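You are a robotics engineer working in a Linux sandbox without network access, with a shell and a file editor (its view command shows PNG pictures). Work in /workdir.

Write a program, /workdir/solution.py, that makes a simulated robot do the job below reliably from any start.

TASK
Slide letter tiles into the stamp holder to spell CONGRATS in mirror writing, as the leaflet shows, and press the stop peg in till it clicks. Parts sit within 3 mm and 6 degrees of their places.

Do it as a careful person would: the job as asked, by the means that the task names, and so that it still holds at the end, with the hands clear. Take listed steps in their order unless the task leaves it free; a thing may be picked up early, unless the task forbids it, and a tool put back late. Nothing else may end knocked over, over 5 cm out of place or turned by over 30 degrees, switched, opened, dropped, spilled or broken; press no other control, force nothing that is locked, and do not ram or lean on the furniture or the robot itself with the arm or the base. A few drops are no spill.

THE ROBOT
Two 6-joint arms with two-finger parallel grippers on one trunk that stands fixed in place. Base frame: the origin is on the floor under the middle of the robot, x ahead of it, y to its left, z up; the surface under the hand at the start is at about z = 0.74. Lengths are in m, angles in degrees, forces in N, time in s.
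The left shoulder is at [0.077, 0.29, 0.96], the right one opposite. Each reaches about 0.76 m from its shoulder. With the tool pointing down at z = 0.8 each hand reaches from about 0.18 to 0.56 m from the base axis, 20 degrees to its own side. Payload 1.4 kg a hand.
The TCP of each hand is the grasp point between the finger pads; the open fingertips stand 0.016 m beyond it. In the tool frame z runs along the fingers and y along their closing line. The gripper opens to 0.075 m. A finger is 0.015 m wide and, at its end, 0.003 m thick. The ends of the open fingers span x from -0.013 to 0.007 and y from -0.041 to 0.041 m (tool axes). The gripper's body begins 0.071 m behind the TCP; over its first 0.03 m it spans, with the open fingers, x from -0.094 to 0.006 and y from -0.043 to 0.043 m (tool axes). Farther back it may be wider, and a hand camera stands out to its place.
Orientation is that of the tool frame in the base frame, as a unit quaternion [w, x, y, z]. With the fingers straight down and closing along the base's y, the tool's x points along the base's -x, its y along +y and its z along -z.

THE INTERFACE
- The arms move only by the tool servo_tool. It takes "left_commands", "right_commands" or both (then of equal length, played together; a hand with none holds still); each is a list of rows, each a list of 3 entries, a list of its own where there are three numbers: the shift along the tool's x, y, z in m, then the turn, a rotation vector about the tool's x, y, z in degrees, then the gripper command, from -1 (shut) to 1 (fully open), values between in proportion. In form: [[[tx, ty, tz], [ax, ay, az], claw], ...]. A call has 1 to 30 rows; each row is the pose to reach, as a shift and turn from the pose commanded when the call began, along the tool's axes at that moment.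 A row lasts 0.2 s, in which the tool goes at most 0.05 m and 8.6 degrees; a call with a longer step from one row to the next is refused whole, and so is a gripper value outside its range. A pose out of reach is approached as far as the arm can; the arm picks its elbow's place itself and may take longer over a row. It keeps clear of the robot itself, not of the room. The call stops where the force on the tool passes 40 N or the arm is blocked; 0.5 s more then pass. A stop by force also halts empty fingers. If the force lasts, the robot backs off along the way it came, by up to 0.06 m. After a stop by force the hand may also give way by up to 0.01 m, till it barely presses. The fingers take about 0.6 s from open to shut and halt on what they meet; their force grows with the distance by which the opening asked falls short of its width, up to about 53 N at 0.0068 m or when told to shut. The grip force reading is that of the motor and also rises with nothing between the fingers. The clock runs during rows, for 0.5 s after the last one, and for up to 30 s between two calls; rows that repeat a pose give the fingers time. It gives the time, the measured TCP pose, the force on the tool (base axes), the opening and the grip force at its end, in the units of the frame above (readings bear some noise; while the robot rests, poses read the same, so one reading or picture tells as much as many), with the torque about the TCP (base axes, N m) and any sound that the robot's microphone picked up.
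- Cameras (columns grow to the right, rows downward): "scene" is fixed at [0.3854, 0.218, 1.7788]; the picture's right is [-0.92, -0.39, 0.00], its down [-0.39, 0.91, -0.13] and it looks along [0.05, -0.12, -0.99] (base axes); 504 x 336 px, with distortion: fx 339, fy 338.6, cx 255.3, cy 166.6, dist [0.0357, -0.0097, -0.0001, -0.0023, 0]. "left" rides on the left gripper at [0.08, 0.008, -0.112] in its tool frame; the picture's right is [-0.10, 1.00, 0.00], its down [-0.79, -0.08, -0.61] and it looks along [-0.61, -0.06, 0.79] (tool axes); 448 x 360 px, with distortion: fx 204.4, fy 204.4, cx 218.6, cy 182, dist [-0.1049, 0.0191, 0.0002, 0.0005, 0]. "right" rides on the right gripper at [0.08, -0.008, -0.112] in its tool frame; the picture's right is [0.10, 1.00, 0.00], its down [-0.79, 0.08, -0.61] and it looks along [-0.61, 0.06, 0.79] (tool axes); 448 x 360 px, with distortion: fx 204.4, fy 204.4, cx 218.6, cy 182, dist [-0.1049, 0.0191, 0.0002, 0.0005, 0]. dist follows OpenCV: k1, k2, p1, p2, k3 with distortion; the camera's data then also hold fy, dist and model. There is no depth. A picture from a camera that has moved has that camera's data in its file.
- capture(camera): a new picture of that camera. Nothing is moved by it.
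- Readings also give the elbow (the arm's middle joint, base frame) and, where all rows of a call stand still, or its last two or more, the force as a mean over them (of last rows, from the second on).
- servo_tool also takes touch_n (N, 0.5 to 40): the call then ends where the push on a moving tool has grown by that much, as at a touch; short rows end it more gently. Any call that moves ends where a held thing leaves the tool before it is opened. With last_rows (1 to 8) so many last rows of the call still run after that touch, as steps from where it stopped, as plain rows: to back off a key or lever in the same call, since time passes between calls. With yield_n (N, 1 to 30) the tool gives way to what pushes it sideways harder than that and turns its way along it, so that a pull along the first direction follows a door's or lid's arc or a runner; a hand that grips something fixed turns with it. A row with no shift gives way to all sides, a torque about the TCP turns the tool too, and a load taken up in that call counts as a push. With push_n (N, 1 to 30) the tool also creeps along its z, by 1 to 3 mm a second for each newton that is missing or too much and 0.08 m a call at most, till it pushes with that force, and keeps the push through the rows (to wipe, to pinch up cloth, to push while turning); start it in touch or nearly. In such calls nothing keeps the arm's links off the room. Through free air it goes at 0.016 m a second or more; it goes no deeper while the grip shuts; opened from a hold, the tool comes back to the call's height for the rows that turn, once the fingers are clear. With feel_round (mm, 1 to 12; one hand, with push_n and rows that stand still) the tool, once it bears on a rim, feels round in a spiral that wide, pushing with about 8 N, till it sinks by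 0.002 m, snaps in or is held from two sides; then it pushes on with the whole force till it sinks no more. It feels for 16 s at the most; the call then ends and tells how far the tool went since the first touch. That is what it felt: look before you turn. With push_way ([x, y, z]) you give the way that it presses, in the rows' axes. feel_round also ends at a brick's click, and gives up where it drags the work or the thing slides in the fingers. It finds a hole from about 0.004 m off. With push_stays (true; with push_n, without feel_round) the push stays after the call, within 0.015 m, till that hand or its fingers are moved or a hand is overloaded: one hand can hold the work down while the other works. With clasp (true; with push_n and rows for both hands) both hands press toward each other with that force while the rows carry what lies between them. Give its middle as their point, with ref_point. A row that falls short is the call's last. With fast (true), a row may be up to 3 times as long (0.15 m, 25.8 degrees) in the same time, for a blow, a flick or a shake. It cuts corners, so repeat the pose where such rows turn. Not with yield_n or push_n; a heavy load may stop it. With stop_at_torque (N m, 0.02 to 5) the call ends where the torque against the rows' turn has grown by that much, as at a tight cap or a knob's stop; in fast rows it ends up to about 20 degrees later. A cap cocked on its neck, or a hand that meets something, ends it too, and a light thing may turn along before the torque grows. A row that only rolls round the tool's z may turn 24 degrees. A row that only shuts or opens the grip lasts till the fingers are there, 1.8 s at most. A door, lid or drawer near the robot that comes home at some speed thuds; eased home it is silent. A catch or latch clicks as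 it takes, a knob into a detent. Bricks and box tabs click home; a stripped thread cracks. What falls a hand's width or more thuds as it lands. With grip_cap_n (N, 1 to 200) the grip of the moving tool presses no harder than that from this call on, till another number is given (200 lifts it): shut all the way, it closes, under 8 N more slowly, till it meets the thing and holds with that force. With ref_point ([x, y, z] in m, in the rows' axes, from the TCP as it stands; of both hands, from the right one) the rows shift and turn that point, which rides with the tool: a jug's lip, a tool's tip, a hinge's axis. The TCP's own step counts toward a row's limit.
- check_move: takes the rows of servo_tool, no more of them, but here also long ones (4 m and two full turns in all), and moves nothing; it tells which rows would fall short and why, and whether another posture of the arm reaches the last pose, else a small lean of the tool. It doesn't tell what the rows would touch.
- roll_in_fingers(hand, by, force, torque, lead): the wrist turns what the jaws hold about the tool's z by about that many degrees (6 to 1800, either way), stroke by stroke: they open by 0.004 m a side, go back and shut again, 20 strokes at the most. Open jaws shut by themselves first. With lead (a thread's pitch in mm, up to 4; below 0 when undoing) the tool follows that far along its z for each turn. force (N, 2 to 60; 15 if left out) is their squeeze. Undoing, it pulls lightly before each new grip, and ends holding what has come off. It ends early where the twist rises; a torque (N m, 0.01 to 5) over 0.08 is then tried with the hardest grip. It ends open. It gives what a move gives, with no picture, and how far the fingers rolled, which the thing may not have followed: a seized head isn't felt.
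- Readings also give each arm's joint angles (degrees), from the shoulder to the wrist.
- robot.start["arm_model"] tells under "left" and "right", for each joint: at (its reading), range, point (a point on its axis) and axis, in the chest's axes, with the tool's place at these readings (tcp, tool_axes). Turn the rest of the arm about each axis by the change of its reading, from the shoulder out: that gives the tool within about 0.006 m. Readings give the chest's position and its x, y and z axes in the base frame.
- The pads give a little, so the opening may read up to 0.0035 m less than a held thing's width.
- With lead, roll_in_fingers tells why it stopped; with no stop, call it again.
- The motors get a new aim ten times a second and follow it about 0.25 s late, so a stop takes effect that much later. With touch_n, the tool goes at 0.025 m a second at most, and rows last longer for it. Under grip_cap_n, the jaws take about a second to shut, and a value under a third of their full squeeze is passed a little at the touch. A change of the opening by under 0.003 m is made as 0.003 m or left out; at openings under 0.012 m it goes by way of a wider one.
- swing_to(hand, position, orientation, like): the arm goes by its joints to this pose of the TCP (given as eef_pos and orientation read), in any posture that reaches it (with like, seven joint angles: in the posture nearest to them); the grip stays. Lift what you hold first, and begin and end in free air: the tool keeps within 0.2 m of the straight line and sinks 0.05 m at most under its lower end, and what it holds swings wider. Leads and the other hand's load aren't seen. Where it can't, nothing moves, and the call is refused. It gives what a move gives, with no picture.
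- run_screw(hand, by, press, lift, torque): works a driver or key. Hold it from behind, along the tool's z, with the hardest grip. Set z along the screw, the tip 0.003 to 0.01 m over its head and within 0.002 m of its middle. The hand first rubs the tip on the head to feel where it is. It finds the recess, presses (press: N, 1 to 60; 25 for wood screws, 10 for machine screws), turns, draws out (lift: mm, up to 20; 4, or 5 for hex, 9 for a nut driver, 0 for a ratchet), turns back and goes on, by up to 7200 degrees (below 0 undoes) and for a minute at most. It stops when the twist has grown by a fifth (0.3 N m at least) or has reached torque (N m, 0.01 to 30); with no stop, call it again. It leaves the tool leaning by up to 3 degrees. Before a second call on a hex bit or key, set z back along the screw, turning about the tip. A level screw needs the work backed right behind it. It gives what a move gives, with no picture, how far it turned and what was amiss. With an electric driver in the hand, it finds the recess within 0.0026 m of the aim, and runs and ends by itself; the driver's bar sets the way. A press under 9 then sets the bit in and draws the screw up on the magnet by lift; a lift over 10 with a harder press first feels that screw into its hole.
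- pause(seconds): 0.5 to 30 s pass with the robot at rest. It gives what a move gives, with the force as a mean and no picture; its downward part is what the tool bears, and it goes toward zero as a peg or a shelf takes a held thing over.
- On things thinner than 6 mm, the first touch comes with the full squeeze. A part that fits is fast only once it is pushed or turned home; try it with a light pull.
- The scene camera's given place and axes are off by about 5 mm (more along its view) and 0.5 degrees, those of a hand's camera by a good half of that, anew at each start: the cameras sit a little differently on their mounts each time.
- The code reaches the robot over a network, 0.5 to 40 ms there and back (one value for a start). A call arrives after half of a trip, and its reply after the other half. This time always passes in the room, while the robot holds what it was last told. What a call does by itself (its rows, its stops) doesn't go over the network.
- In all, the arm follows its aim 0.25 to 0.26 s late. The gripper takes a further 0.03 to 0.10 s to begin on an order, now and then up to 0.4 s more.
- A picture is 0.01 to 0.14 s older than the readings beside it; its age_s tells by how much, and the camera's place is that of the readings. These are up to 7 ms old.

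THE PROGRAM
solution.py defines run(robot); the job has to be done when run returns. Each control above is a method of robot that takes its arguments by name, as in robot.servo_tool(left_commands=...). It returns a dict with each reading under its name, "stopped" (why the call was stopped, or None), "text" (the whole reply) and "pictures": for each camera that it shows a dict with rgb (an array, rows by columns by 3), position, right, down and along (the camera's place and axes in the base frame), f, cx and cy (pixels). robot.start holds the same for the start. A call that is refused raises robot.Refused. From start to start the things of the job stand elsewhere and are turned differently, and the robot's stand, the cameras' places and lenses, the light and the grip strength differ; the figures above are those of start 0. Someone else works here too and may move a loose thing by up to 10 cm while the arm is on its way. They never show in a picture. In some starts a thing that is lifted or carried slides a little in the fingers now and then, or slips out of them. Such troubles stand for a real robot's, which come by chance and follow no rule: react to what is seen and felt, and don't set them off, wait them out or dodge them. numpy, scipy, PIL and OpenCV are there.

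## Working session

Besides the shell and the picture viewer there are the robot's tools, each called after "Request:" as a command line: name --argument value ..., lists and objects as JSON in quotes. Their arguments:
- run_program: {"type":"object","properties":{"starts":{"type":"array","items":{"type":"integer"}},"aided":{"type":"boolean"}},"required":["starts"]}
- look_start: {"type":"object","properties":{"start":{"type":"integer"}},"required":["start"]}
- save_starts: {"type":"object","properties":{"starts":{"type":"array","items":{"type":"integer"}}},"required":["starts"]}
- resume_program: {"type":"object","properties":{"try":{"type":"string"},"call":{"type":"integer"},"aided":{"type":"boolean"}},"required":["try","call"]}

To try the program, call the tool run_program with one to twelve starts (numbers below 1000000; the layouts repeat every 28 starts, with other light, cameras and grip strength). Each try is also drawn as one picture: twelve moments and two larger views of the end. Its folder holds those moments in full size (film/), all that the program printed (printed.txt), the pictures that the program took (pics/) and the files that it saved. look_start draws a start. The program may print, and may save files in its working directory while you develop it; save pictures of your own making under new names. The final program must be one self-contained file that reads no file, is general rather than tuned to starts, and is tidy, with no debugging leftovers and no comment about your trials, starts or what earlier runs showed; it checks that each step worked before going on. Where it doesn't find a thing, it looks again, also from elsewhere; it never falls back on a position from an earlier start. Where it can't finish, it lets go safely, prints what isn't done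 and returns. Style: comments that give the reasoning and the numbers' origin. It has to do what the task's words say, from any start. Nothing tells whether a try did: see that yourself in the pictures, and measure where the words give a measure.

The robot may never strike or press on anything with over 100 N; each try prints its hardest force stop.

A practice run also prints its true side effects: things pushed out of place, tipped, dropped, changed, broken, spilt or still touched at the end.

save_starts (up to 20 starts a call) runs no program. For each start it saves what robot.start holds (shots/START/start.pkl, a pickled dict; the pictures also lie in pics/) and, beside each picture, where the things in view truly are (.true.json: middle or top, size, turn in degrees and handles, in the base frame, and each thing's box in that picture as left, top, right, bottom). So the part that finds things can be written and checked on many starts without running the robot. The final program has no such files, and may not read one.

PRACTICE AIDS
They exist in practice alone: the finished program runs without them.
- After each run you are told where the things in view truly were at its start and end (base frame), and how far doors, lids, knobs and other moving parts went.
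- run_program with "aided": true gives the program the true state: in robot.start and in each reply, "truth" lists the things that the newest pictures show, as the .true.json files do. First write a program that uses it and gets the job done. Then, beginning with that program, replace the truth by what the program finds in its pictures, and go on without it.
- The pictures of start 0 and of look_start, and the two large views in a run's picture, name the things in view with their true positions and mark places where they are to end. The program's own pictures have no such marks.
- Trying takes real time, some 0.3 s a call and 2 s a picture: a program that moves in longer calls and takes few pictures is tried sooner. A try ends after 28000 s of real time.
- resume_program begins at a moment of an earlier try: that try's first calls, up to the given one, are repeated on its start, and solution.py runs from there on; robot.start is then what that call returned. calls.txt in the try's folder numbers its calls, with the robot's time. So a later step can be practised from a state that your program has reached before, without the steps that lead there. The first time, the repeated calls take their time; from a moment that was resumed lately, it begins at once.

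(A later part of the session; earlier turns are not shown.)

Request:
run_program --starts '[8]' --aided true

```text
start 8: the program ran to its end; ended at 25 s after 33 calls; force stops 0; side effects: none; picture: runs/004_start8/film.png
truly, at the start (base frame, m): stamp holder middle [0.431, 0.024, 0.751], turned 159.0 degrees; letter s tile middle [0.572, -0.061, 0.752], turned -135.0 degrees; letter t tile middle [0.344, -0.12, 0.752], turned 137.0 degrees; letter a tile middle [0.409, -0.11, 0.752], turned 58.0 degrees; letter r tile middle [0.492, -0.136, 0.752], turned -55.0 degrees; letter g tile middle [0.176, -0.238, 0.752], turned -37.0 degrees; letter n tile middle [0.249, -0.291, 0.752], turned 56.0 degrees; letter o tile middle [0.608, 0.007, 0.752], turned -119.0 degrees; letter c tile middle [0.606, 0.14, 0.752], turned 45.0 degrees; teal stop peg middle [0.24, -0.086, 0.761], turned 117.0 degrees; letter y tile middle [0.368, -0.205, 0.752], turned -119.0 degrees; peg block middle [0.24, -0.086, 0.747], turned -153.0 degrees; stamp leaflet middle [0.608, -0.233, 0.873], turned -133.0 degrees; red velvet bar middle [0.152, -0.4, 0.753], turned -126.0 degrees; letter e tile middle [0.552, 0.078, 0.752], turned -144.0 degrees
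truly, at the end (base frame, m): stamp holder middle [0.431, 0.024, 0.751], turned 159.0 degrees; letter s tile middle [0.572, -0.061, 0.752], turned -135.0 degrees; letter t tile middle [0.344, -0.12, 0.752], turned 137.0 degrees; letter a tile middle [0.409, -0.11, 0.752], turned 58.0 degrees; letter r tile middle [0.492, -0.136, 0.752], turned -55.0 degrees; letter g tile middle [0.176, -0.238, 0.752], turned -37.0 degrees; letter n tile middle [0.249, -0.291, 0.752], turned 56.0 degrees; letter o tile middle [0.608, 0.007, 0.752], turned -119.0 degrees; letter c tile middle [0.606, 0.14, 0.752], turned 45.0 degrees; teal stop peg middle [0.24, -0.086, 0.761], turned 117.0 degrees; letter y tile middle [0.368, -0.205, 0.752], turned -119.0 degrees; stamp leaflet middle [0.608, -0.233, 0.873], turned -133.0 degrees; peg block middle [0.24, -0.086, 0.747], turned -153.0 degrees; red velvet bar middle [0.152, -0.4, 0.753], turned -126.0 degrees; lemon bar middle [0.088, -0.336, 0.753], turned -139.0 degrees; letter e tile middle [0.552, 0.078, 0.752], turned -144.0 degrees
que: [0.05, -0.02, 0.02]
left_grip_width: 0.075
left_gripper_force: 0.0
left_joint angles: [-26.0, 6.0, 0.0, 102.7, 72.1, 90.5, -25.5]
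left_elbow: [0.1028, 0.321, 1.2229]
right_eef_pos: [0.3927, -0.1615, 0.9809]
right_orientation: [0.152, 0.35, 0.922, -0.061]
right_contact_force: [-2.9, -3.2, -1.9]
right_wrist_torque: [0.0, 0.04, 0.02]
right_grip_width: 0.075
right_gripper_force: 0.0
right_joint angles: [24.4, 16.4, 0.0, 84.5, 71.5, 107.4, 64.9]
right_elbow: [0.1462, -0.261, 1.213]
right joints allow a turn about the tool's z of: [50.0, -190.0]
chest position: [-0.0, 0.0, 0.96]
chest axes: [[1.0, 0.0, 0.0], [0.0, 1.0, 0.0], [0.0, 0.0, 1.0]]
dict_keys(['stopped', 'text', 'time', 'left_eef_pos', 'left_orientation', 'left_contact_force', 'left_wrist_torque', 'left_grip_width', 'left_gripper_force', 'left_joint angles', 'left_elbow', 'right_eef_pos', 'right_orientation', 'right_contact_force', 'right_wrist_torque', 'right_grip_width', 'right_gripper_force', 'right_joint angles', 'right_elbow', "right joints allow a turn about the tool's z of", 'chest position', 'chest axes', 'truth', 'pictures'])
taken
dict_keys(['stopped', 'text', 'taken', 'truth', 'pictures'])
cmd [ 0.44 -0.08  0.98] got [0.4382, -0.0785, 0.984] rot err [ 1.21 -0.45  1.12] None []
cmd [ 0.47 -0.01  0.96] got [0.452, -0.0515, 0.9736] rot err [ 1.25 -0.59  1.25] None []
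cmd [ 0.4  -0.2   0.96] got [0.3816, -0.244, 0.9669] rot err [-0.48  0.31 -1.11] None []
cmd [ 0.38 -0.2   0.88] got [0.3598, -0.2466, 0.8858] rot err [-0.58  0.88 -0.68] None []
cmd [ 0.47 -0.05  0.88] got [0.4481, -0.0943, 0.893] rot err [ 1.43 -0.56  1.01] None []
cmd [ 0.36 -0.02  0.86] got [0.3432, -0.0684, 0.8647] rot err [-1.42  0.5  -1.37] None []
cmd [0.36 0.04 0.8 ] got [0.3388, -0.0121, 0.8147] rot err [-0.63 -0.23  0.72] None []
cmd [0.36 0.04 0.8 ] got [0.3429, -0.0059, 0.8173] rot err [ 0.57 -1.5  -1.59] None []
cmd [0.43 0.02 0.8 ] got [0.412, -0.0232, 0.8184] rot err [ 0.66 -1.77 -0.92] None []
cmd [0.5 0.  0.8] got [0.484, -0.0446, 0.8182] rot err [ 0.73 -1.87 -1.27] None []
cmd [0.5 0.  0.8] got [0.4813, -0.0429, 0.8205] rot err [-0.71 -1.77 80.17] None []
cmd [ 0.49 -0.14  0.8 ] got [0.4811, -0.0431, 0.8213] rot err [-0.83 -1.75 79.97] None []
cmd [ 0.41 -0.11  0.8 ] got [0.4303, -0.1188, 0.8008] rot err [-0.5   1.42 77.8 ] None []
cmd [ 0.41 -0.11  0.8 ] got [0.4301, -0.1191, 0.7999] rot err [-0.38  1.2  78.46] None []
cmd [ 0.24 -0.09  0.82] got [0.3984, -0.2272, 0.8183] rot err [-0.17  1.32 77.44] None []
```

```bash
cd /workdir; ls runs/004_start8 runs/004_start8/*/; cat runs/004_start8/printed.txt | head -20; cat runs/004_start8/calls.txt | cut -c1-400
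```

```text
runs/004_start8:
calls.txt
film
film.png
log.pkl
pics
printed.txt
solution.py

runs/004_start8/film/:
00_0s.png
01_6s.png
02_6s.png
03_12s.png
04_12s.png
05_17s.png
06_17s.png
07_24s.png
08_24s.png
09_25s.png
10_25s.png
11_25s.png

runs/004_start8/pics/:
000_left.json
000_left.png
000_right.json
000_right.png
000_scene.json
000_scene.png
002_right.json
002_right.png
004_right.json
004_right.png
006_right.json
006_right.png
009_right.json
009_right.png
011_right.json
011_right.png
013_right.json
013_right.png
015_right.json
015_right.png
018_right.json
018_right.png
020_right.json
020_right.png
022_right.json
022_right.png
025_right.json
025_right.png
027_right.json
027_right.png
029_right.json
029_right.png
031_right.json
031_right.png
034_right.json
034_right.png
036_right.json
036_right.png
037_scene.json
037_scene.png
/workdir/runs/004_start8 ['.link', 'solution.py', 'printed.txt', 'pics'] ['Refused', '__class__', '__delattr__', '__dict__', '__dir__', '__doc__', '__eq__', '__firstlineno__', '__format__', '__ge__', '__getattr__', '__getattribute__', '__getstate__', '__gt__', '__hash__', '__init__', '__init_subclass__', '__le__', '__lt__', '__module__', '__ne__', '__new__', '__reduce__', '__reduce_ex__', '__repr__', '__setattr__', '__sizeof__', '__static_attributes__', '__str__', '__subclasshook__', '__weakref__', '_answer', '_n', 'start']
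dict_keys(['stopped', 'text', 'time', 'left_eef_pos', 'left_orientation', 'left_contact_force', 'left_wrist_torque', 'left_grip_width', 'left_gripper_force', 'left_joint angles', 'left_elbow', 'right_eef_pos', 'right_orientation', 'right_contact_force', 'right_wrist_torque', 'right_grip_width', 'right_gripper_force', 'right_joint angles', 'right_elbow', 'chest position', 'chest axes', 'truth', 'pictures', 'arm_model'])
cmd [ 0.4  -0.16  0.98] got [0.3927, -0.1615, 0.9809] rot err [0.51 1.08 1.36] None []
time: 1.9
left_eef_pos: [0.2808, 0.4304, 0.9612]
left_orientation: [-0.009, -0.004, 1.0, 0.0]
left_contact_force: [0.0, -0.8, 0.0]
left_wrist_torque: [0.05, -0.02, 0.02]
left_grip_width: 0.075
left_gripper_force: 0.0
left_joint angles: [-26.0, 6.0, 0.0, 102.7, 72.1, 90.5, -25.5]
left_elbow: [0.1028, 0.321, 1.2229]
right_eef_pos: [0.3927, -0.1615, 0.9809]
right_orientation: [0.152, 0.35, 0.922, -0.061]
right_contact_force: [-2.9, -3.2, -1.9]
right_wrist_torque: [0.0, 0.04, 0.02]
right_grip_width: 0.075
right_gripper_force: 0.0
right_joint angles: [24.4, 16.4, 0.0, 84.5, 71.5, 107.4, 64.9]
right_elbow: [0.1462, -0.261, 1.213]
1 1.9 s servo_tool
2 2.0 s capture
3 3.4 s servo_tool
4 3.4 s capture
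5 4.2 s servo_tool
6 4.2 s capture
7 6.1 s servo_tool
8 6.1 s capture
9 7.5 s servo_tool
10 7.5 s capture
11 9.2 s servo_tool
12 9.2 s capture
13 10.8 s servo_tool
14 10.8 s capture
15 12.1 s servo_tool
16 12.1 s capture
17 14.7 s servo_tool
18 14.7 s capture
19 16.1 s servo_tool
20 16.1 s capture
21 17.3 s servo_tool
22 17.3 s capture
23 18.4 s servo_tool
24 18.4 s capture
25 19.2 s servo_tool
26 19.2 s capture
27 21.9 s servo_tool
28 21.9 s capture
29 23.9 s servo_tool
30 23.9 s capture
31 25.2 s servo_tool
32 25.2 s capture
33 25.2 s capture
```

View /workdir/runs/004_start8/film.png

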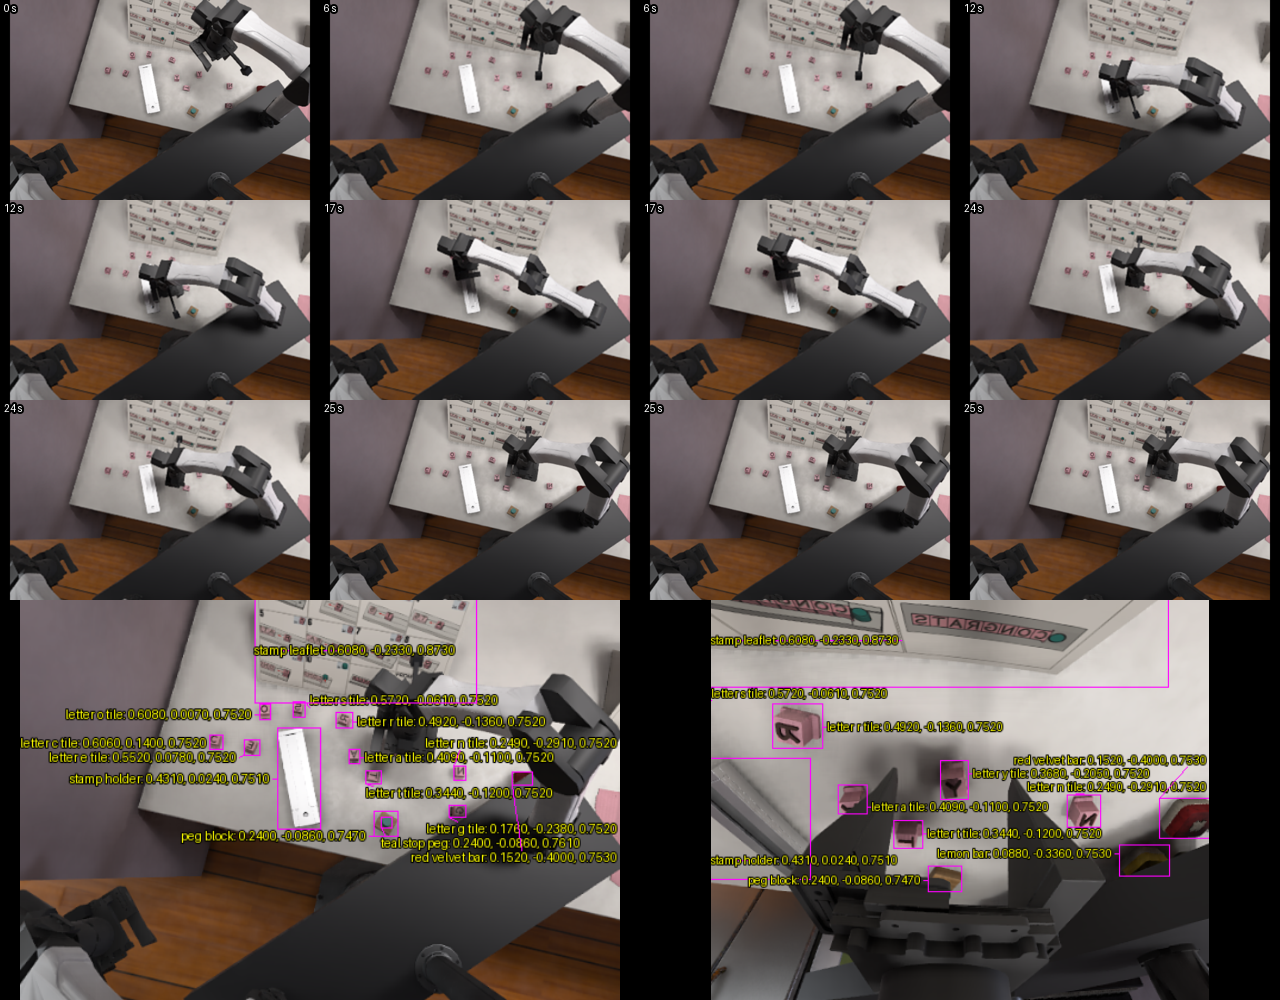

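```bash
cd /workdir; cat > dev/mont.py <<'E'
import sys,cv2,numpy as np,glob,os
# usage: mont.py out cols scale rot files...
out,cols,sc,rot=sys.argv[1],int(sys.argv[2]),float(sys.argv[3]),int(sys.argv[4])
ims=[]
for f in sys.argv[5:]:
    im=cv2.imread(f)
    if rot and 'scene' not in f: im=im[::-1,::-1].copy()
    im=cv2.resize(im,(int(448*sc),int(360*sc)),interpolation=cv2.INTER_CUBIC)
    cv2.putText(im,os.path.basename(f)[:-4],(4,16),0,0.5,(0,255,255),1); ims.append(im)
while len(ims)%cols: ims.append(ims[0]*0)
cv2.imwrite(out,np.vstack([np.hstack(ims[i:i+cols]) for i in range(0,len(ims),cols)]))
E
python3 dev/mont.py dev/m.png 4 1 1 runs/004_start8/pics/0*_right.png
```

```text
(no output)
```

View /workdir/dev/m.png

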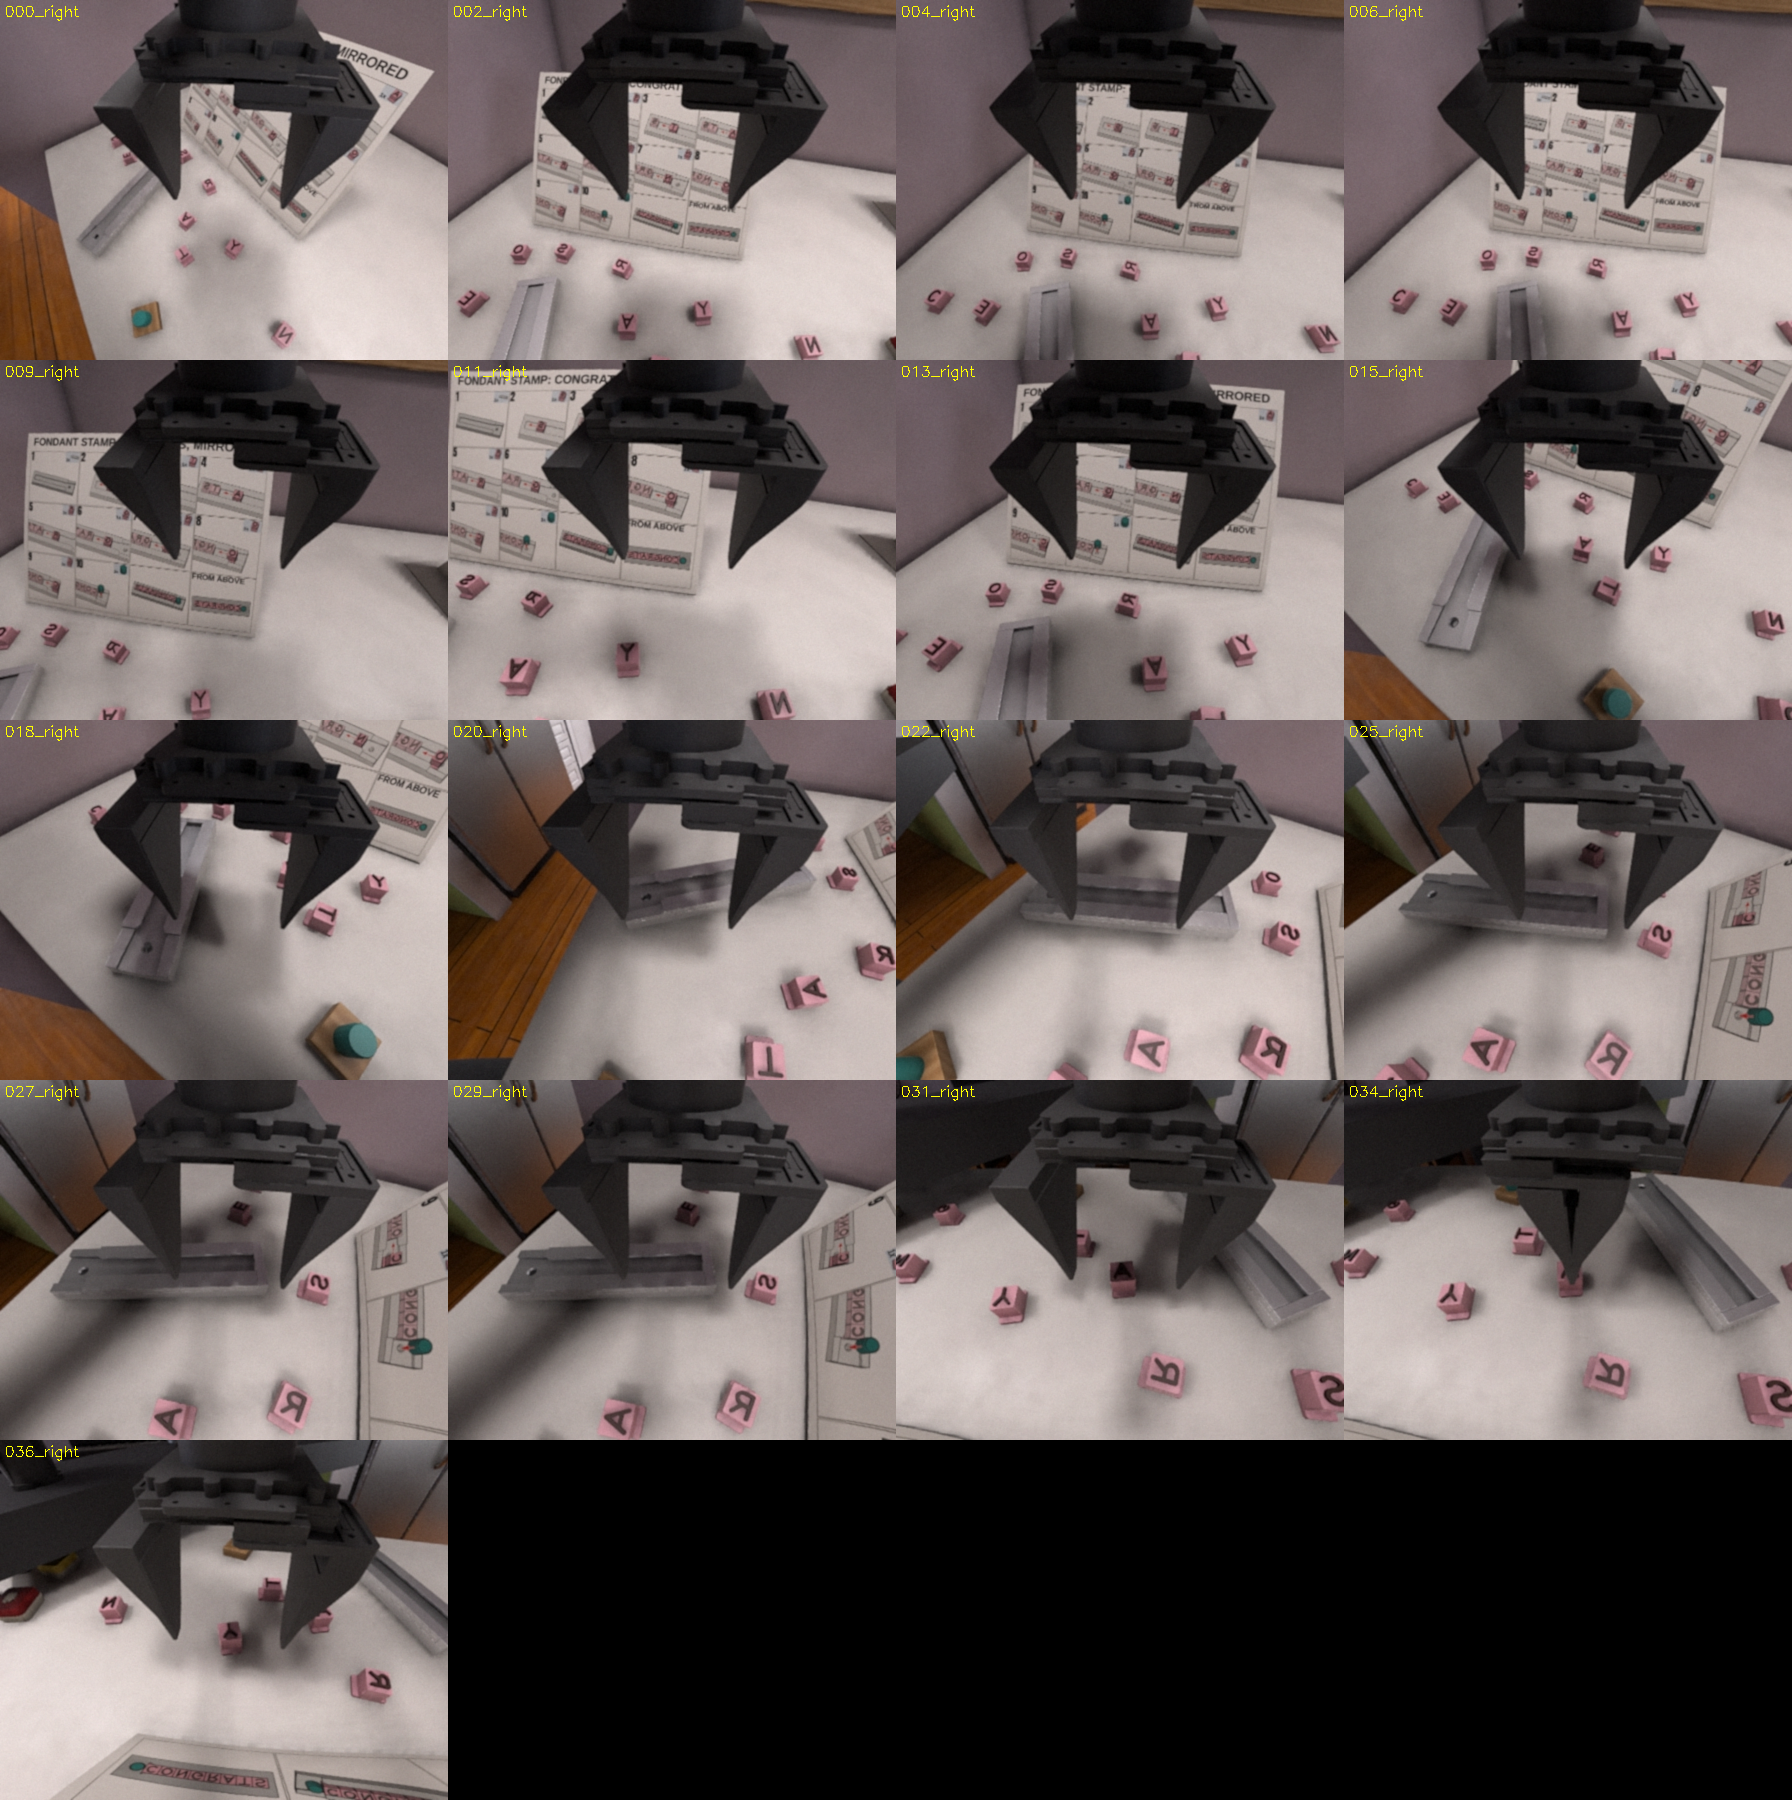

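```bash
cd /workdir; cat > dev/crop.py <<'E'
import sys,cv2,numpy as np
# crop.py out scale cols file:x0,y0,x1,y1 ... (coordinates in the 180-turned picture)
out,sc,cols=sys.argv[1],float(sys.argv[2]),int(sys.argv[3]); ims=[]
for a in sys.argv[4:]:
    f,b=a.split(':'); x0,y0,x1,y1=map(int,b.split(','))
    im=cv2.imread(f)
    if 'scene' not in f and 'film' not in f: im=im[::-1,::-1]
    ims.append(cv2.resize(im[y0:y1,x0:x1],None,fx=sc,fy=sc,interpolation=cv2.INTER_LANCZOS4))
H=max(i.shape[0] for i in ims);W=max(i.shape[1] for i in ims)
ims=[cv2.copyMakeBorder(i,0,H-i.shape[0]+2,0,W-i.shape[1]+2,0) for i in ims]
while len(ims)%cols: ims.append(ims[0]*0)
cv2.imwrite(out,np.vstack([np.hstack(ims[i:i+cols]) for i in range(0,len(ims),cols)]))
E
P=runs/004_start8/pics; python3 dev/crop.py dev/m.png 5 2 $P/018_right.png:80,130,260,270 $P/027_right.png:40,130,220,270 $P/015_right.png:50,170,230,310 $P/022_right.png:220,220,400,360 $P/018_right.png:268,220,448,360 $P/036_right.png:100,290,280,360
```

```text
(no output)
```

View /workdir/dev/m.png

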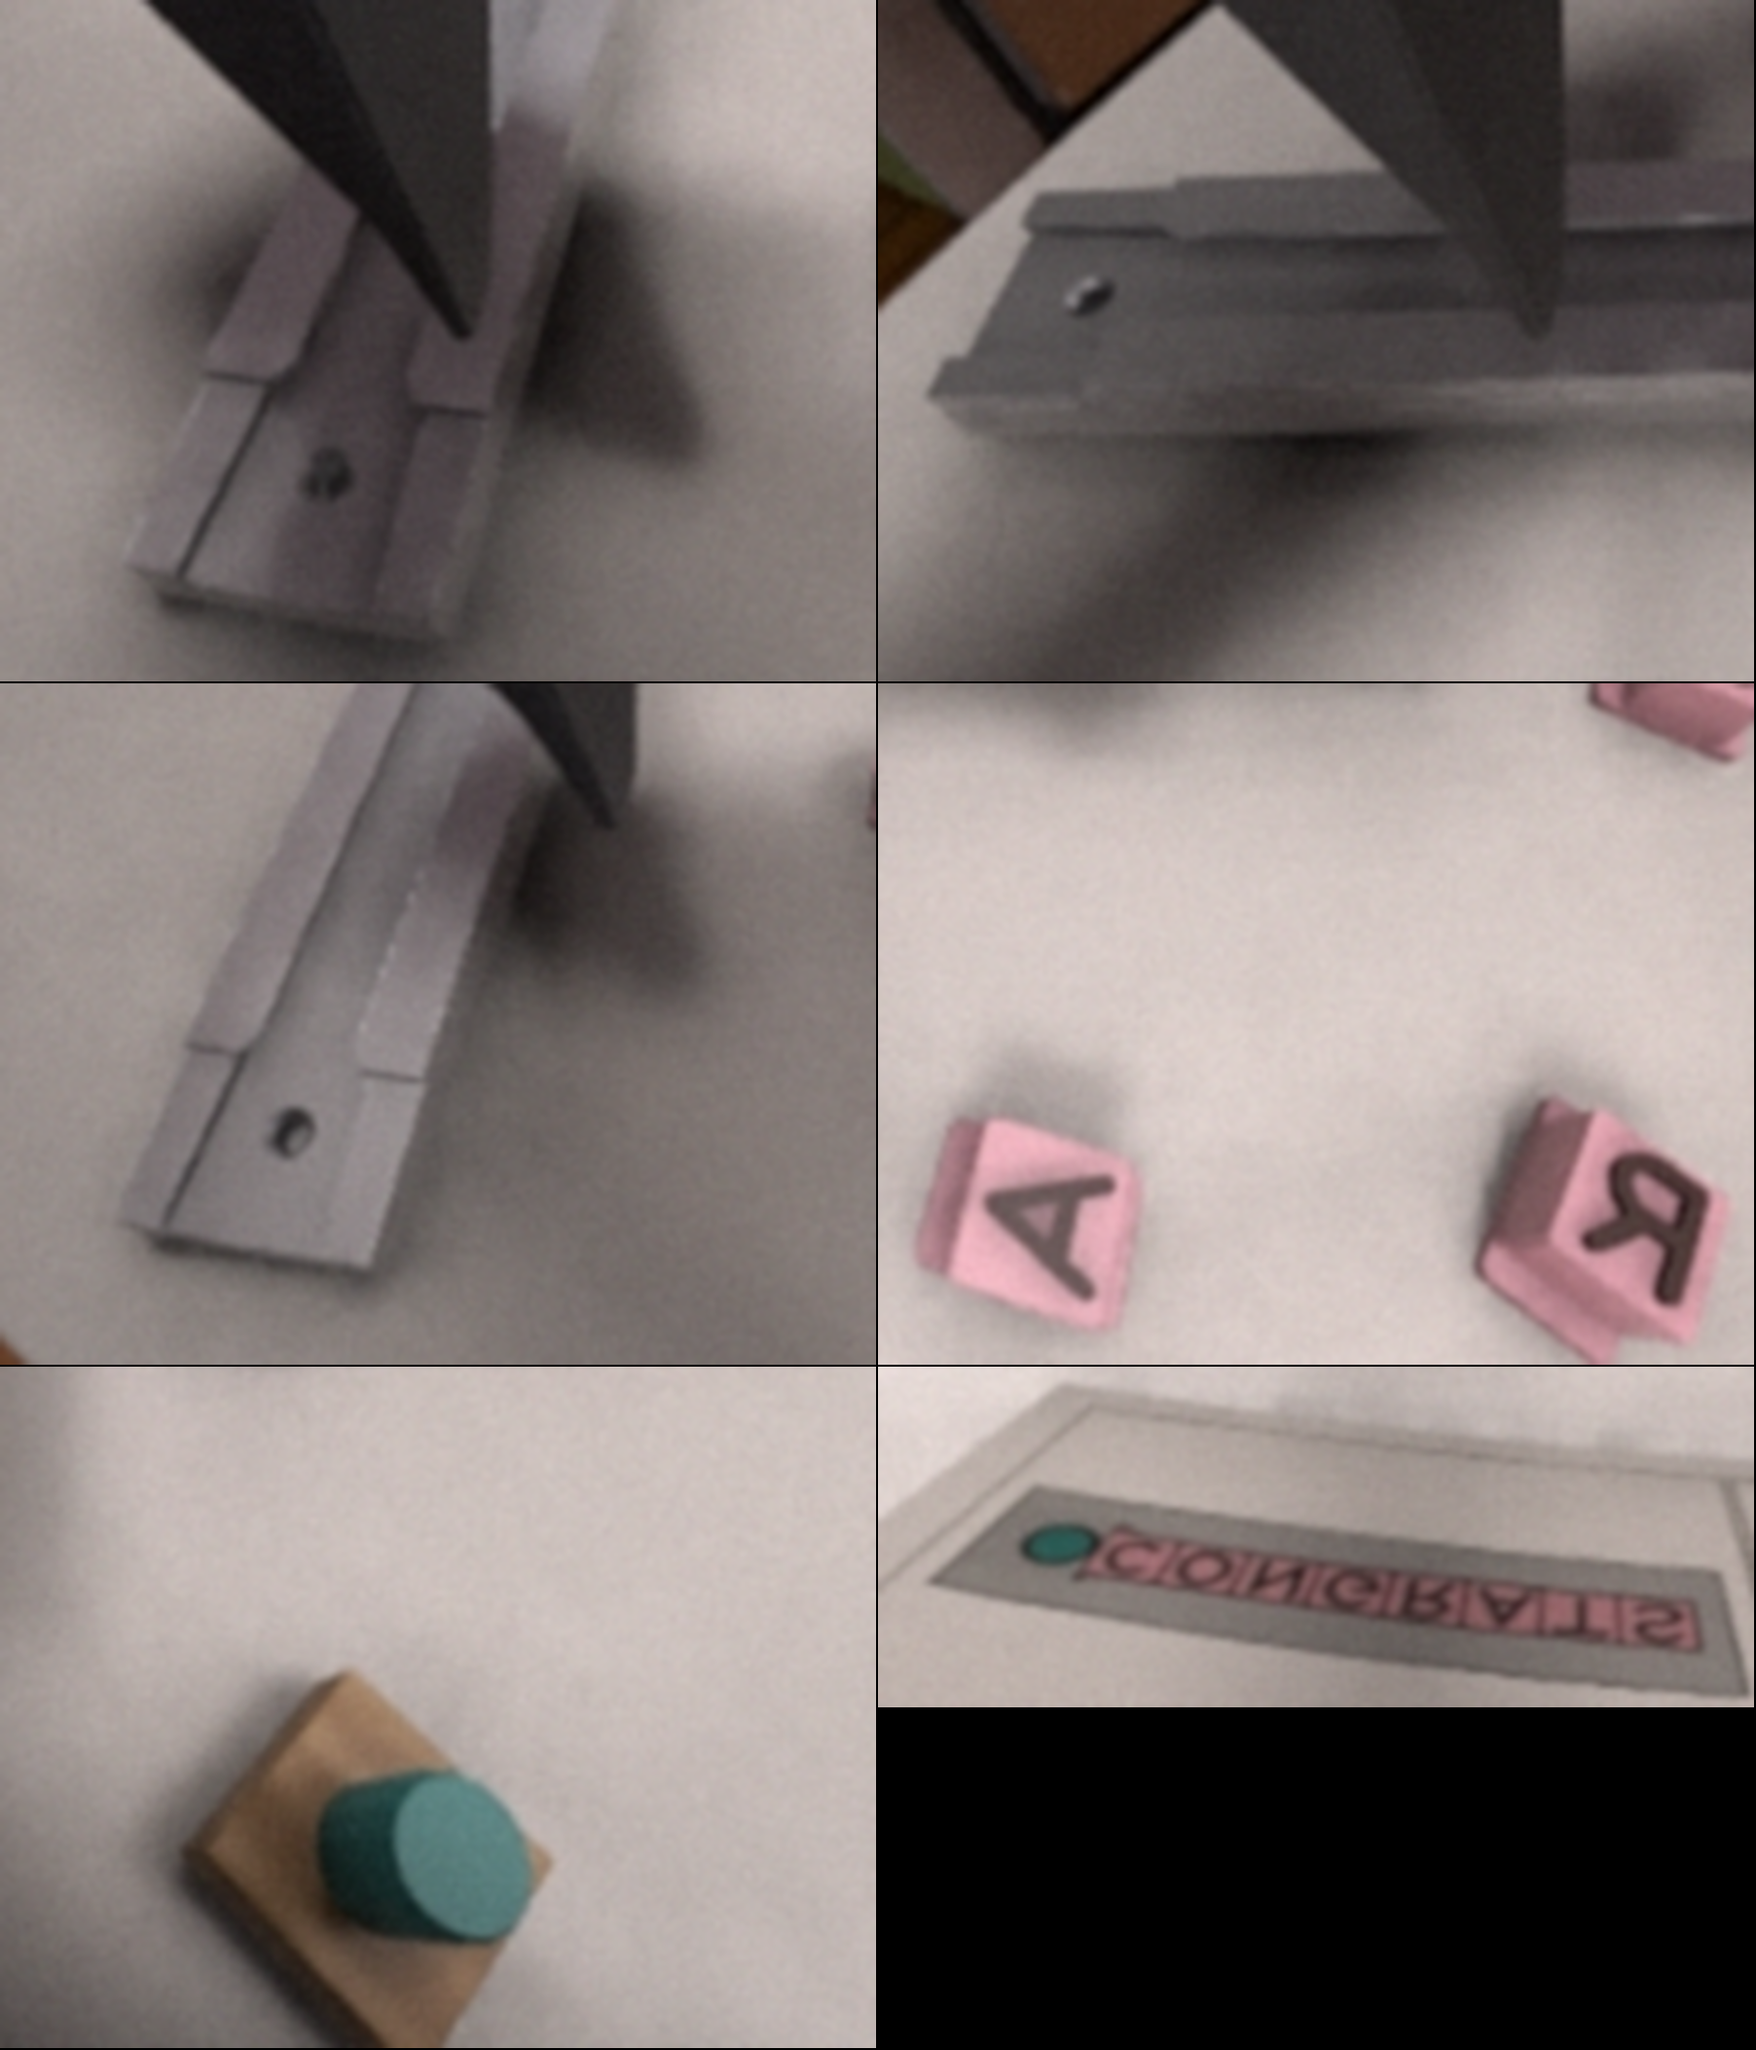

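```bash
cd /workdir; cat > dev/lay.py <<'E'
import pickle,json,numpy as np
def truth(s):
    T={}
    for ss in (s,s+28):
      for c in ('scene','left','right'):
        try:
            for t in json.load(open(f'/workdir/shots/{ss}/pics/000_{c}.true.json'))['things']: T.setdefault(t['name'],t)
        except FileNotFoundError: pass
    return T
if __name__=='__main__':
  B={'L':np.array([.06,.3]),'R':np.array([.06,-.3])}
  for s in range(28):
    T=truth(s); h=T['stamp holder']; c=np.array(h['centre'][:2]); a=np.radians(h['yaw']); u=np.array([np.cos(a),np.sin(a)])
    def rr(p): return '/'.join('%.0f'%(100*np.linalg.norm(p-B[k])) for k in 'LR')
    def ang(p): return '/'.join('%.0f'%((np.degrees(a-np.arctan2(*(p-B[k])[::-1]))+180)%360-180) for k in 'LR')
    bay=c+u*.09
    print(s,'bay',rr(bay),'ang',ang(bay),'end',rr(c-u*.09),'|',' '.join(l+' '+rr(np.array(T[f'letter {l} tile']['centre'][:2])) for l in 'stargnoc' if f'letter {l} tile' in T),'peg',rr(np.array(T['teal stop peg']['centre'][:2])))
  d=pickle.load(open('shots/0/start.pkl','rb'))
  for s in (0,1,2,8):
    d=pickle.load(open(f'shots/{s}/start.pkl','rb'))
    for k in ('left','right'):
        m=d['arm_model'][k]; P=np.array(m['point']); A=np.array(m['axis']); X=np.array(m['tool_axes']); t=np.array(m['tcp'])
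        print(k,m['at'],np.linalg.norm(np.diff(P,axis=0),axis=1).round(4),(X@(P[6]-t)).round(4),(X@(P[5]-t)).round(4),(X@(P[4]-t)).round(4), (np.array(d[k+'_eef_pos'])-t-d['chest position']).round(4))
  T=truth(8); print(T['stamp leaflet'])
  # nearest neighbours
  for s in range(28):
    T=truth(s); h=T['stamp holder']; c=np.array(h['centre'][:2]); a=np.radians(h['yaw']); R=np.array([[np.cos(a),np.sin(a)],[-np.sin(a),np.cos(a)]])
    P={n:np.array(t['centre'][:2]) for n,t in T.items() if 'tile' in n or 'block' in n}
    dd=sorted((round(np.linalg.norm(P[a]-P[b]),3),a[7],b[7]) for a in P for b in P if a<b)[:2]
    dh=sorted((round(float(np.linalg.norm(np.maximum(np.abs(R@(P[n]-c))-[.111,.029],0))),3),n[7]) for n in P)[:2]
    print(s,[(float(a),b,c) for a,b,c in dd],dh)
E
python3 dev/lay.py
```

```text
0 bay 48/63 ang 52/-12 end 39/45 | s 62/65 t 59/48 a 54/44 r 52/73 g 52/49 n 52/28 o 67/73 c 63/54 peg 58/23
1 bay 51/30 ang -77/-169 end 50/48 | s 60/56 t 36/40 a 37/45 r 61/63 g 50/63 n 57/44 o 47/22 c 42/50 peg 59/17
2 bay 36/41 ang -27/-130 end 22/54 | s 40/68 t 47/29 a 52/49 r 34/53 g 65/50 n 47/66 o 38/73 c 52/67 peg 54/29
3 bay 59/53 ang 88/24 end 61/37 | s 77/65 t 49/38 a 56/57 r 49/45 g 66/25 n 67/48 o 73/53 c 46/54 peg 60/29
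4 bay 50/47 ang -99/-175 end 56/65 | s 68/73 t 65/56 a 64/63 r 49/64 g 58/76 n 55/42 o 52/70 c 41/46 peg 42/38
5 bay 48/53 ang -99/-172 end 54/71 | s 66/69 t 58/49 a 49/42 r 41/34 g 54/31 n 66/56 o 64/61 c 52/36 peg 51/23
6 bay 45/56 ang 163/91 end 63/59 | s 65/77 t 44/65 a 45/25 r 61/65 g 64/47 n 39/42 o 39/59 c 54/73 peg 48/31
7 bay 69/73 ang -10/-59 end 51/66 | s 53/48 t 47/28 a 57/55 r 37/32 g 38/53 n 52/37 o 61/34 c 42/33 peg 61/22
8 bay 38/46 ang -161/108 end 55/54 | s 63/57 t 51/34 a 54/40 r 61/46 g 55/13 n 62/19 o 62/63 c 57/70 peg 43/28
9 bay 49/38 ang -88/-174 end 52/56 | s 61/60 t 40/38 a 66/61 r 40/50 g 43/61 n 65/68 o 39/45 c 65/52 peg 52/23
10 bay 60/44 ang 14/-55 end 43/37 | s 68/65 t 46/51 a 57/29 r 68/76 g 49/58 n 70/47 o 46/27 c 69/51 peg 58/20
11 bay 50/63 ang 65/2 end 46/45 | s 70/75 t 54/31 a 46/38 r 46/66 g 58/60 n 59/47 o 59/53 c 39/61 peg 43/30
12 bay 39/33 ang -88/158 end 42/50 | s 60/59 t 49/38 a 40/27 r 67/41 g 58/48 n 58/41 o 68/47 c 41/61 peg 52/16
13 bay 61/43 ang 1/-68 end 43/40 | s 60/68 t 67/53 a 51/57 r 60/76 g 57/57 n 68/44 o 52/47 c 43/56 peg 56/22
14 bay 45/37 ang -73/-166 end 43/54 | s 65/66 t 61/47 a 41/27 r 52/51 g 64/58 n 58/54 o 61/23 c 56/40 peg 51/22
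15 bay 49/43 ang -95/-177 end 53/61 | s 65/63 t 36/51 a 45/61 r 36/43 g 50/70 n 65/58 o 65/73 c 64/38 peg 45/30
16 bay 55/47 ang -85/-157 end 56/64 | s 70/79 t 42/57 a 64/51 r 48/58 g 65/82 n 48/64 o 64/56 c 43/36 peg 50/37
17 bay 56/36 ang -82/-160 end 56/54 | s 59/64 t 58/23 a 47/31 r 64/54 g 63/45 n 69/65 o 71/35 c 47/45 peg 58/29
18 bay 43/42 ang -76/-165 end 42/60 | s 63/72 t 50/35 a 57/47 r 64/60 g 52/15 n 50/42 o 55/79 c 67/78 peg 49/22
19 bay 56/39 ang -82/-158 end 57/56 | s 67/61 t 71/32 a 42/34 r 49/51 g 69/24 n 71/57 o 71/39 c 42/52 peg 51/22
20 bay 48/53 ang -112/174 end 57/71 | s 69/73 t 43/62 a 38/54 r 63/55 g 55/77 n 53/39 o 49/76 c 51/47 peg 40/36
21 bay 36/43 ang -101/160 end 43/60 | s 67/62 t 49/49 a 43/33 r 69/80 g 55/58 n 55/26 o 55/46 c 62/76 peg 50/37
22 bay 52/78 ang 47/-3 end 42/60 | s 66/58 t 42/52 a 63/19 r 63/40 g 49/44 n 57/58 o 47/50 c 45/31 peg 51/22
23 bay 48/46 ang -76/-156 end 47/62 | s 60/78 t 52/36 a 60/65 r 38/45 g 48/77 n 54/82 o 64/63 c 37/70 peg 64/45
24 bay 46/47 ang -105/174 end 53/64 | s 63/77 t 41/58 a 36/44 r 48/71 g 58/55 n 62/66 o 58/49 c 43/40 peg 60/37
25 bay 54/39 ang -81/-159 end 54/57 | s 67/69 t 42/32 a 70/36 r 51/62 g 63/48 n 45/39 o 69/53 c 69/62 peg 50/28
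26 bay 47/37 ang -87/-177 end 50/55 | s 60/68 t 55/48 a 41/52 r 37/55 g 63/52 n 40/45 o 60/74 c 61/59 peg 51/23
27 bay 43/48 ang -98/179 end 49/66 | s 64/72 t 38/40 a 43/67 r 53/72 g 51/51 n 57/31 o 53/56 c 59/65 peg 51/39
left [30.76, 14.93, 0.0, 91.46, 73.58, 89.27, 29.87] [0.0455 0.     0.264  0.2522 0.0839 0.0529] [-0.044  0.    -0.131] [-0.0782 -0.0197 -0.1662] [-0.0435 -0.0008 -0.2403] [ 0.     -0.0001 -0.0001]
right [-32.18, 5.47, 0.0, 92.33, 82.13, 90.66, -31.41] [0.0455 0.     0.264  0.2523 0.0838 0.053 ] [-4.40e-02 -1.00e-04 -1.31e-01] [-0.0777 -0.0206 -0.1664] [-0.0436 -0.0007 -0.2403] [0.     0.     0.0003]
left [34.02, 20.43, 0.0, 85.19, 74.09, 90.25, 33.1] [0.0455 0.     0.264  0.2522 0.0838 0.053 ] [-0.044 -0.    -0.131] [-0.0771 -0.0215 -0.1663] [-0.0442  0.0003 -0.2402] [0.0001 0.0002 0.0002]
right [28.66, 11.78, 0.0, 96.54, 71.52, 89.13, 28.13] [0.0455 0.     0.264  0.2523 0.0839 0.0529] [-0.0441 -0.     -0.131 ] [-0.0789  0.0186 -0.1663] [-0.0435  0.001  -0.2403] [0.     0.0002 0.0001]
left [14.01, 10.29, 0.0, 97.14, 72.21, 90.19, 13.4] [0.0455 0.     0.2641 0.2522 0.0839 0.053 ] [-0.044  0.    -0.131] [-0.0825 -0.0091 -0.1663] [-0.0441  0.0003 -0.2403] [0.0002 0.0001 0.0001]
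right [-20.53, 7.06, 0.0, 101.97, 72.15, 90.42, -19.77] [0.0455 0.     0.264  0.2522 0.0839 0.053 ] [-0.044  0.    -0.131] [-0.0812 -0.0134 -0.1663] [-0.0438 -0.0005 -0.2403] [ 0.     -0.0001  0.0001]
left [-26.05, 6.04, 0.0, 102.72, 72.13, 90.46, -25.52] [0.0455 0.     0.264  0.2523 0.0838 0.053 ] [-0.0439 -0.     -0.131 ] [-0.0796  0.017  -0.1663] [-0.0437  0.0005 -0.2403] [0.     0.     0.0001]
right [15.8, 12.91, 0.0, 87.92, 79.18, 89.36, 15.15] [0.0455 0.     0.264  0.2523 0.0839 0.053 ] [-0.044  -0.     -0.1309] [-0.0821  0.0102 -0.1662] [-0.0437  0.0008 -0.2402] [ 0.     -0.0001  0.0001]
{'name': 'stamp leaflet', 'centre': [0.608, -0.233, 0.873], 'size': [0.42, 0.193, 0.265], 'yaw': -133.0, 'tilt': 0, 'foot_top_z': [0.74, 1.005], 'box': [197, -4, 383, 93]}
0 [(0.059, 'c', 't'), (0.061, 'a', 't')] [(0.046, 'e'), (0.073, 'r')]
1 [(0.059, 'a', 't'), (0.071, 'a', 'c')] [(0.051, 'n'), (0.053, 'c')]
2 [(0.06, 'c', 'n'), (0.074, 'e', 's')] [(0.058, 'r'), (0.109, 'e')]
3 [(0.066, 'n', 'o'), (0.071, 'r', 't')] [(0.042, 'a'), (0.046, 'y')]
4 [(0.064, 'o', 'r'), (0.068, 'g', 'o')] [(0.045, 'n'), (0.045, 'r')]
5 [(0.056, 'c', 'g'), (0.059, 'e', 's')] [(0.06, 'e'), (0.086, 'a')]
6 [(0.065, 'c', 'e'), (0.066, 'o', 't')] [(0.052, 'r'), (0.062, 'o')]
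7 [(0.059, 'a', 'e'), (0.063, 'c', 'r')] [(0.074, 'e'), (0.114, 'a')]
8 [(0.066, 'a', 't'), (0.077, 'o', 's')] [(0.051, 's'), (0.063, 'o')]
9 [(0.052, 'o', 'r'), (0.059, 'a', 's')] [(0.041, 'e'), (0.053, 's')]
10 [(0.057, 'c', 'n'), (0.067, 'g', 't')] [(0.067, 'o'), (0.072, 'c')]
11 [(0.061, 'n', 'y'), (0.065, 'n', 'o')] [(0.038, 'r'), (0.044, 'a')]
12 [(0.064, 'o', 'r'), (0.076, 'e', 's')] [(0.04, 'a'), (0.071, 't')]
13 [(0.051, 'e', 's'), (0.06, 'e', 'g')] [(0.037, 'o'), (0.049, 'n')]
14 [(0.057, 'n', 'r'), (0.062, 'g', 'n')] [(0.061, 'r'), (0.077, 'e')]
15 [(0.064, 'n', 's'), (0.086, 'c', 'y')] [(0.062, 'y'), (0.064, 'a')]
16 [(0.055, 'a', 'o'), (0.056, 'r', 't')] [(0.047, 'r'), (0.057, 'e')]
17 [(0.054, 'e', 's'), (0.055, 'o', 'y')] [(0.046, 'g'), (0.051, 'r')]
18 [(0.058, 'c', 's'), (0.067, 'g', 'c')] [(0.035, 'n'), (0.072, 't')]
19 [(0.069, 'o', 'y'), (0.079, 'c', 'r')] [(0.04, 'r'), (0.045, 'e')]
20 [(0.073, 'c', 'y'), (0.074, 'g', 'o')] [(0.044, 'c'), (0.06, 'g')]
21 [(0.068, 'c', 'r'), (0.082, 'a', 'c')] [(0.076, 'a'), (0.084, 't')]
22 [(0.066, 'o', 't'), (0.068, 'e', 'n')] [(0.059, 't'), (0.098, 'e')]
23 [(0.058, 'g', 'n'), (0.066, 'a', 'o')] [(0.075, 'e'), (0.075, 'r')]
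24 [(0.058, 'e', 's'), (0.058, 'g', 'o')] [(0.052, 'c'), (0.054, 'e')]
25 [(0.06, 'a', 'y'), (0.061, 'g', 'o')] [(0.035, 'e'), (0.048, 'r')]
26 [(0.054, 'a', 'r'), (0.067, 'e', 's')] [(0.042, 'n'), (0.047, 't')]
27 [(0.058, 'g', 'o'), (0.063, 'e', 's')] [(0.036, 'r'), (0.046, 'a')]
```

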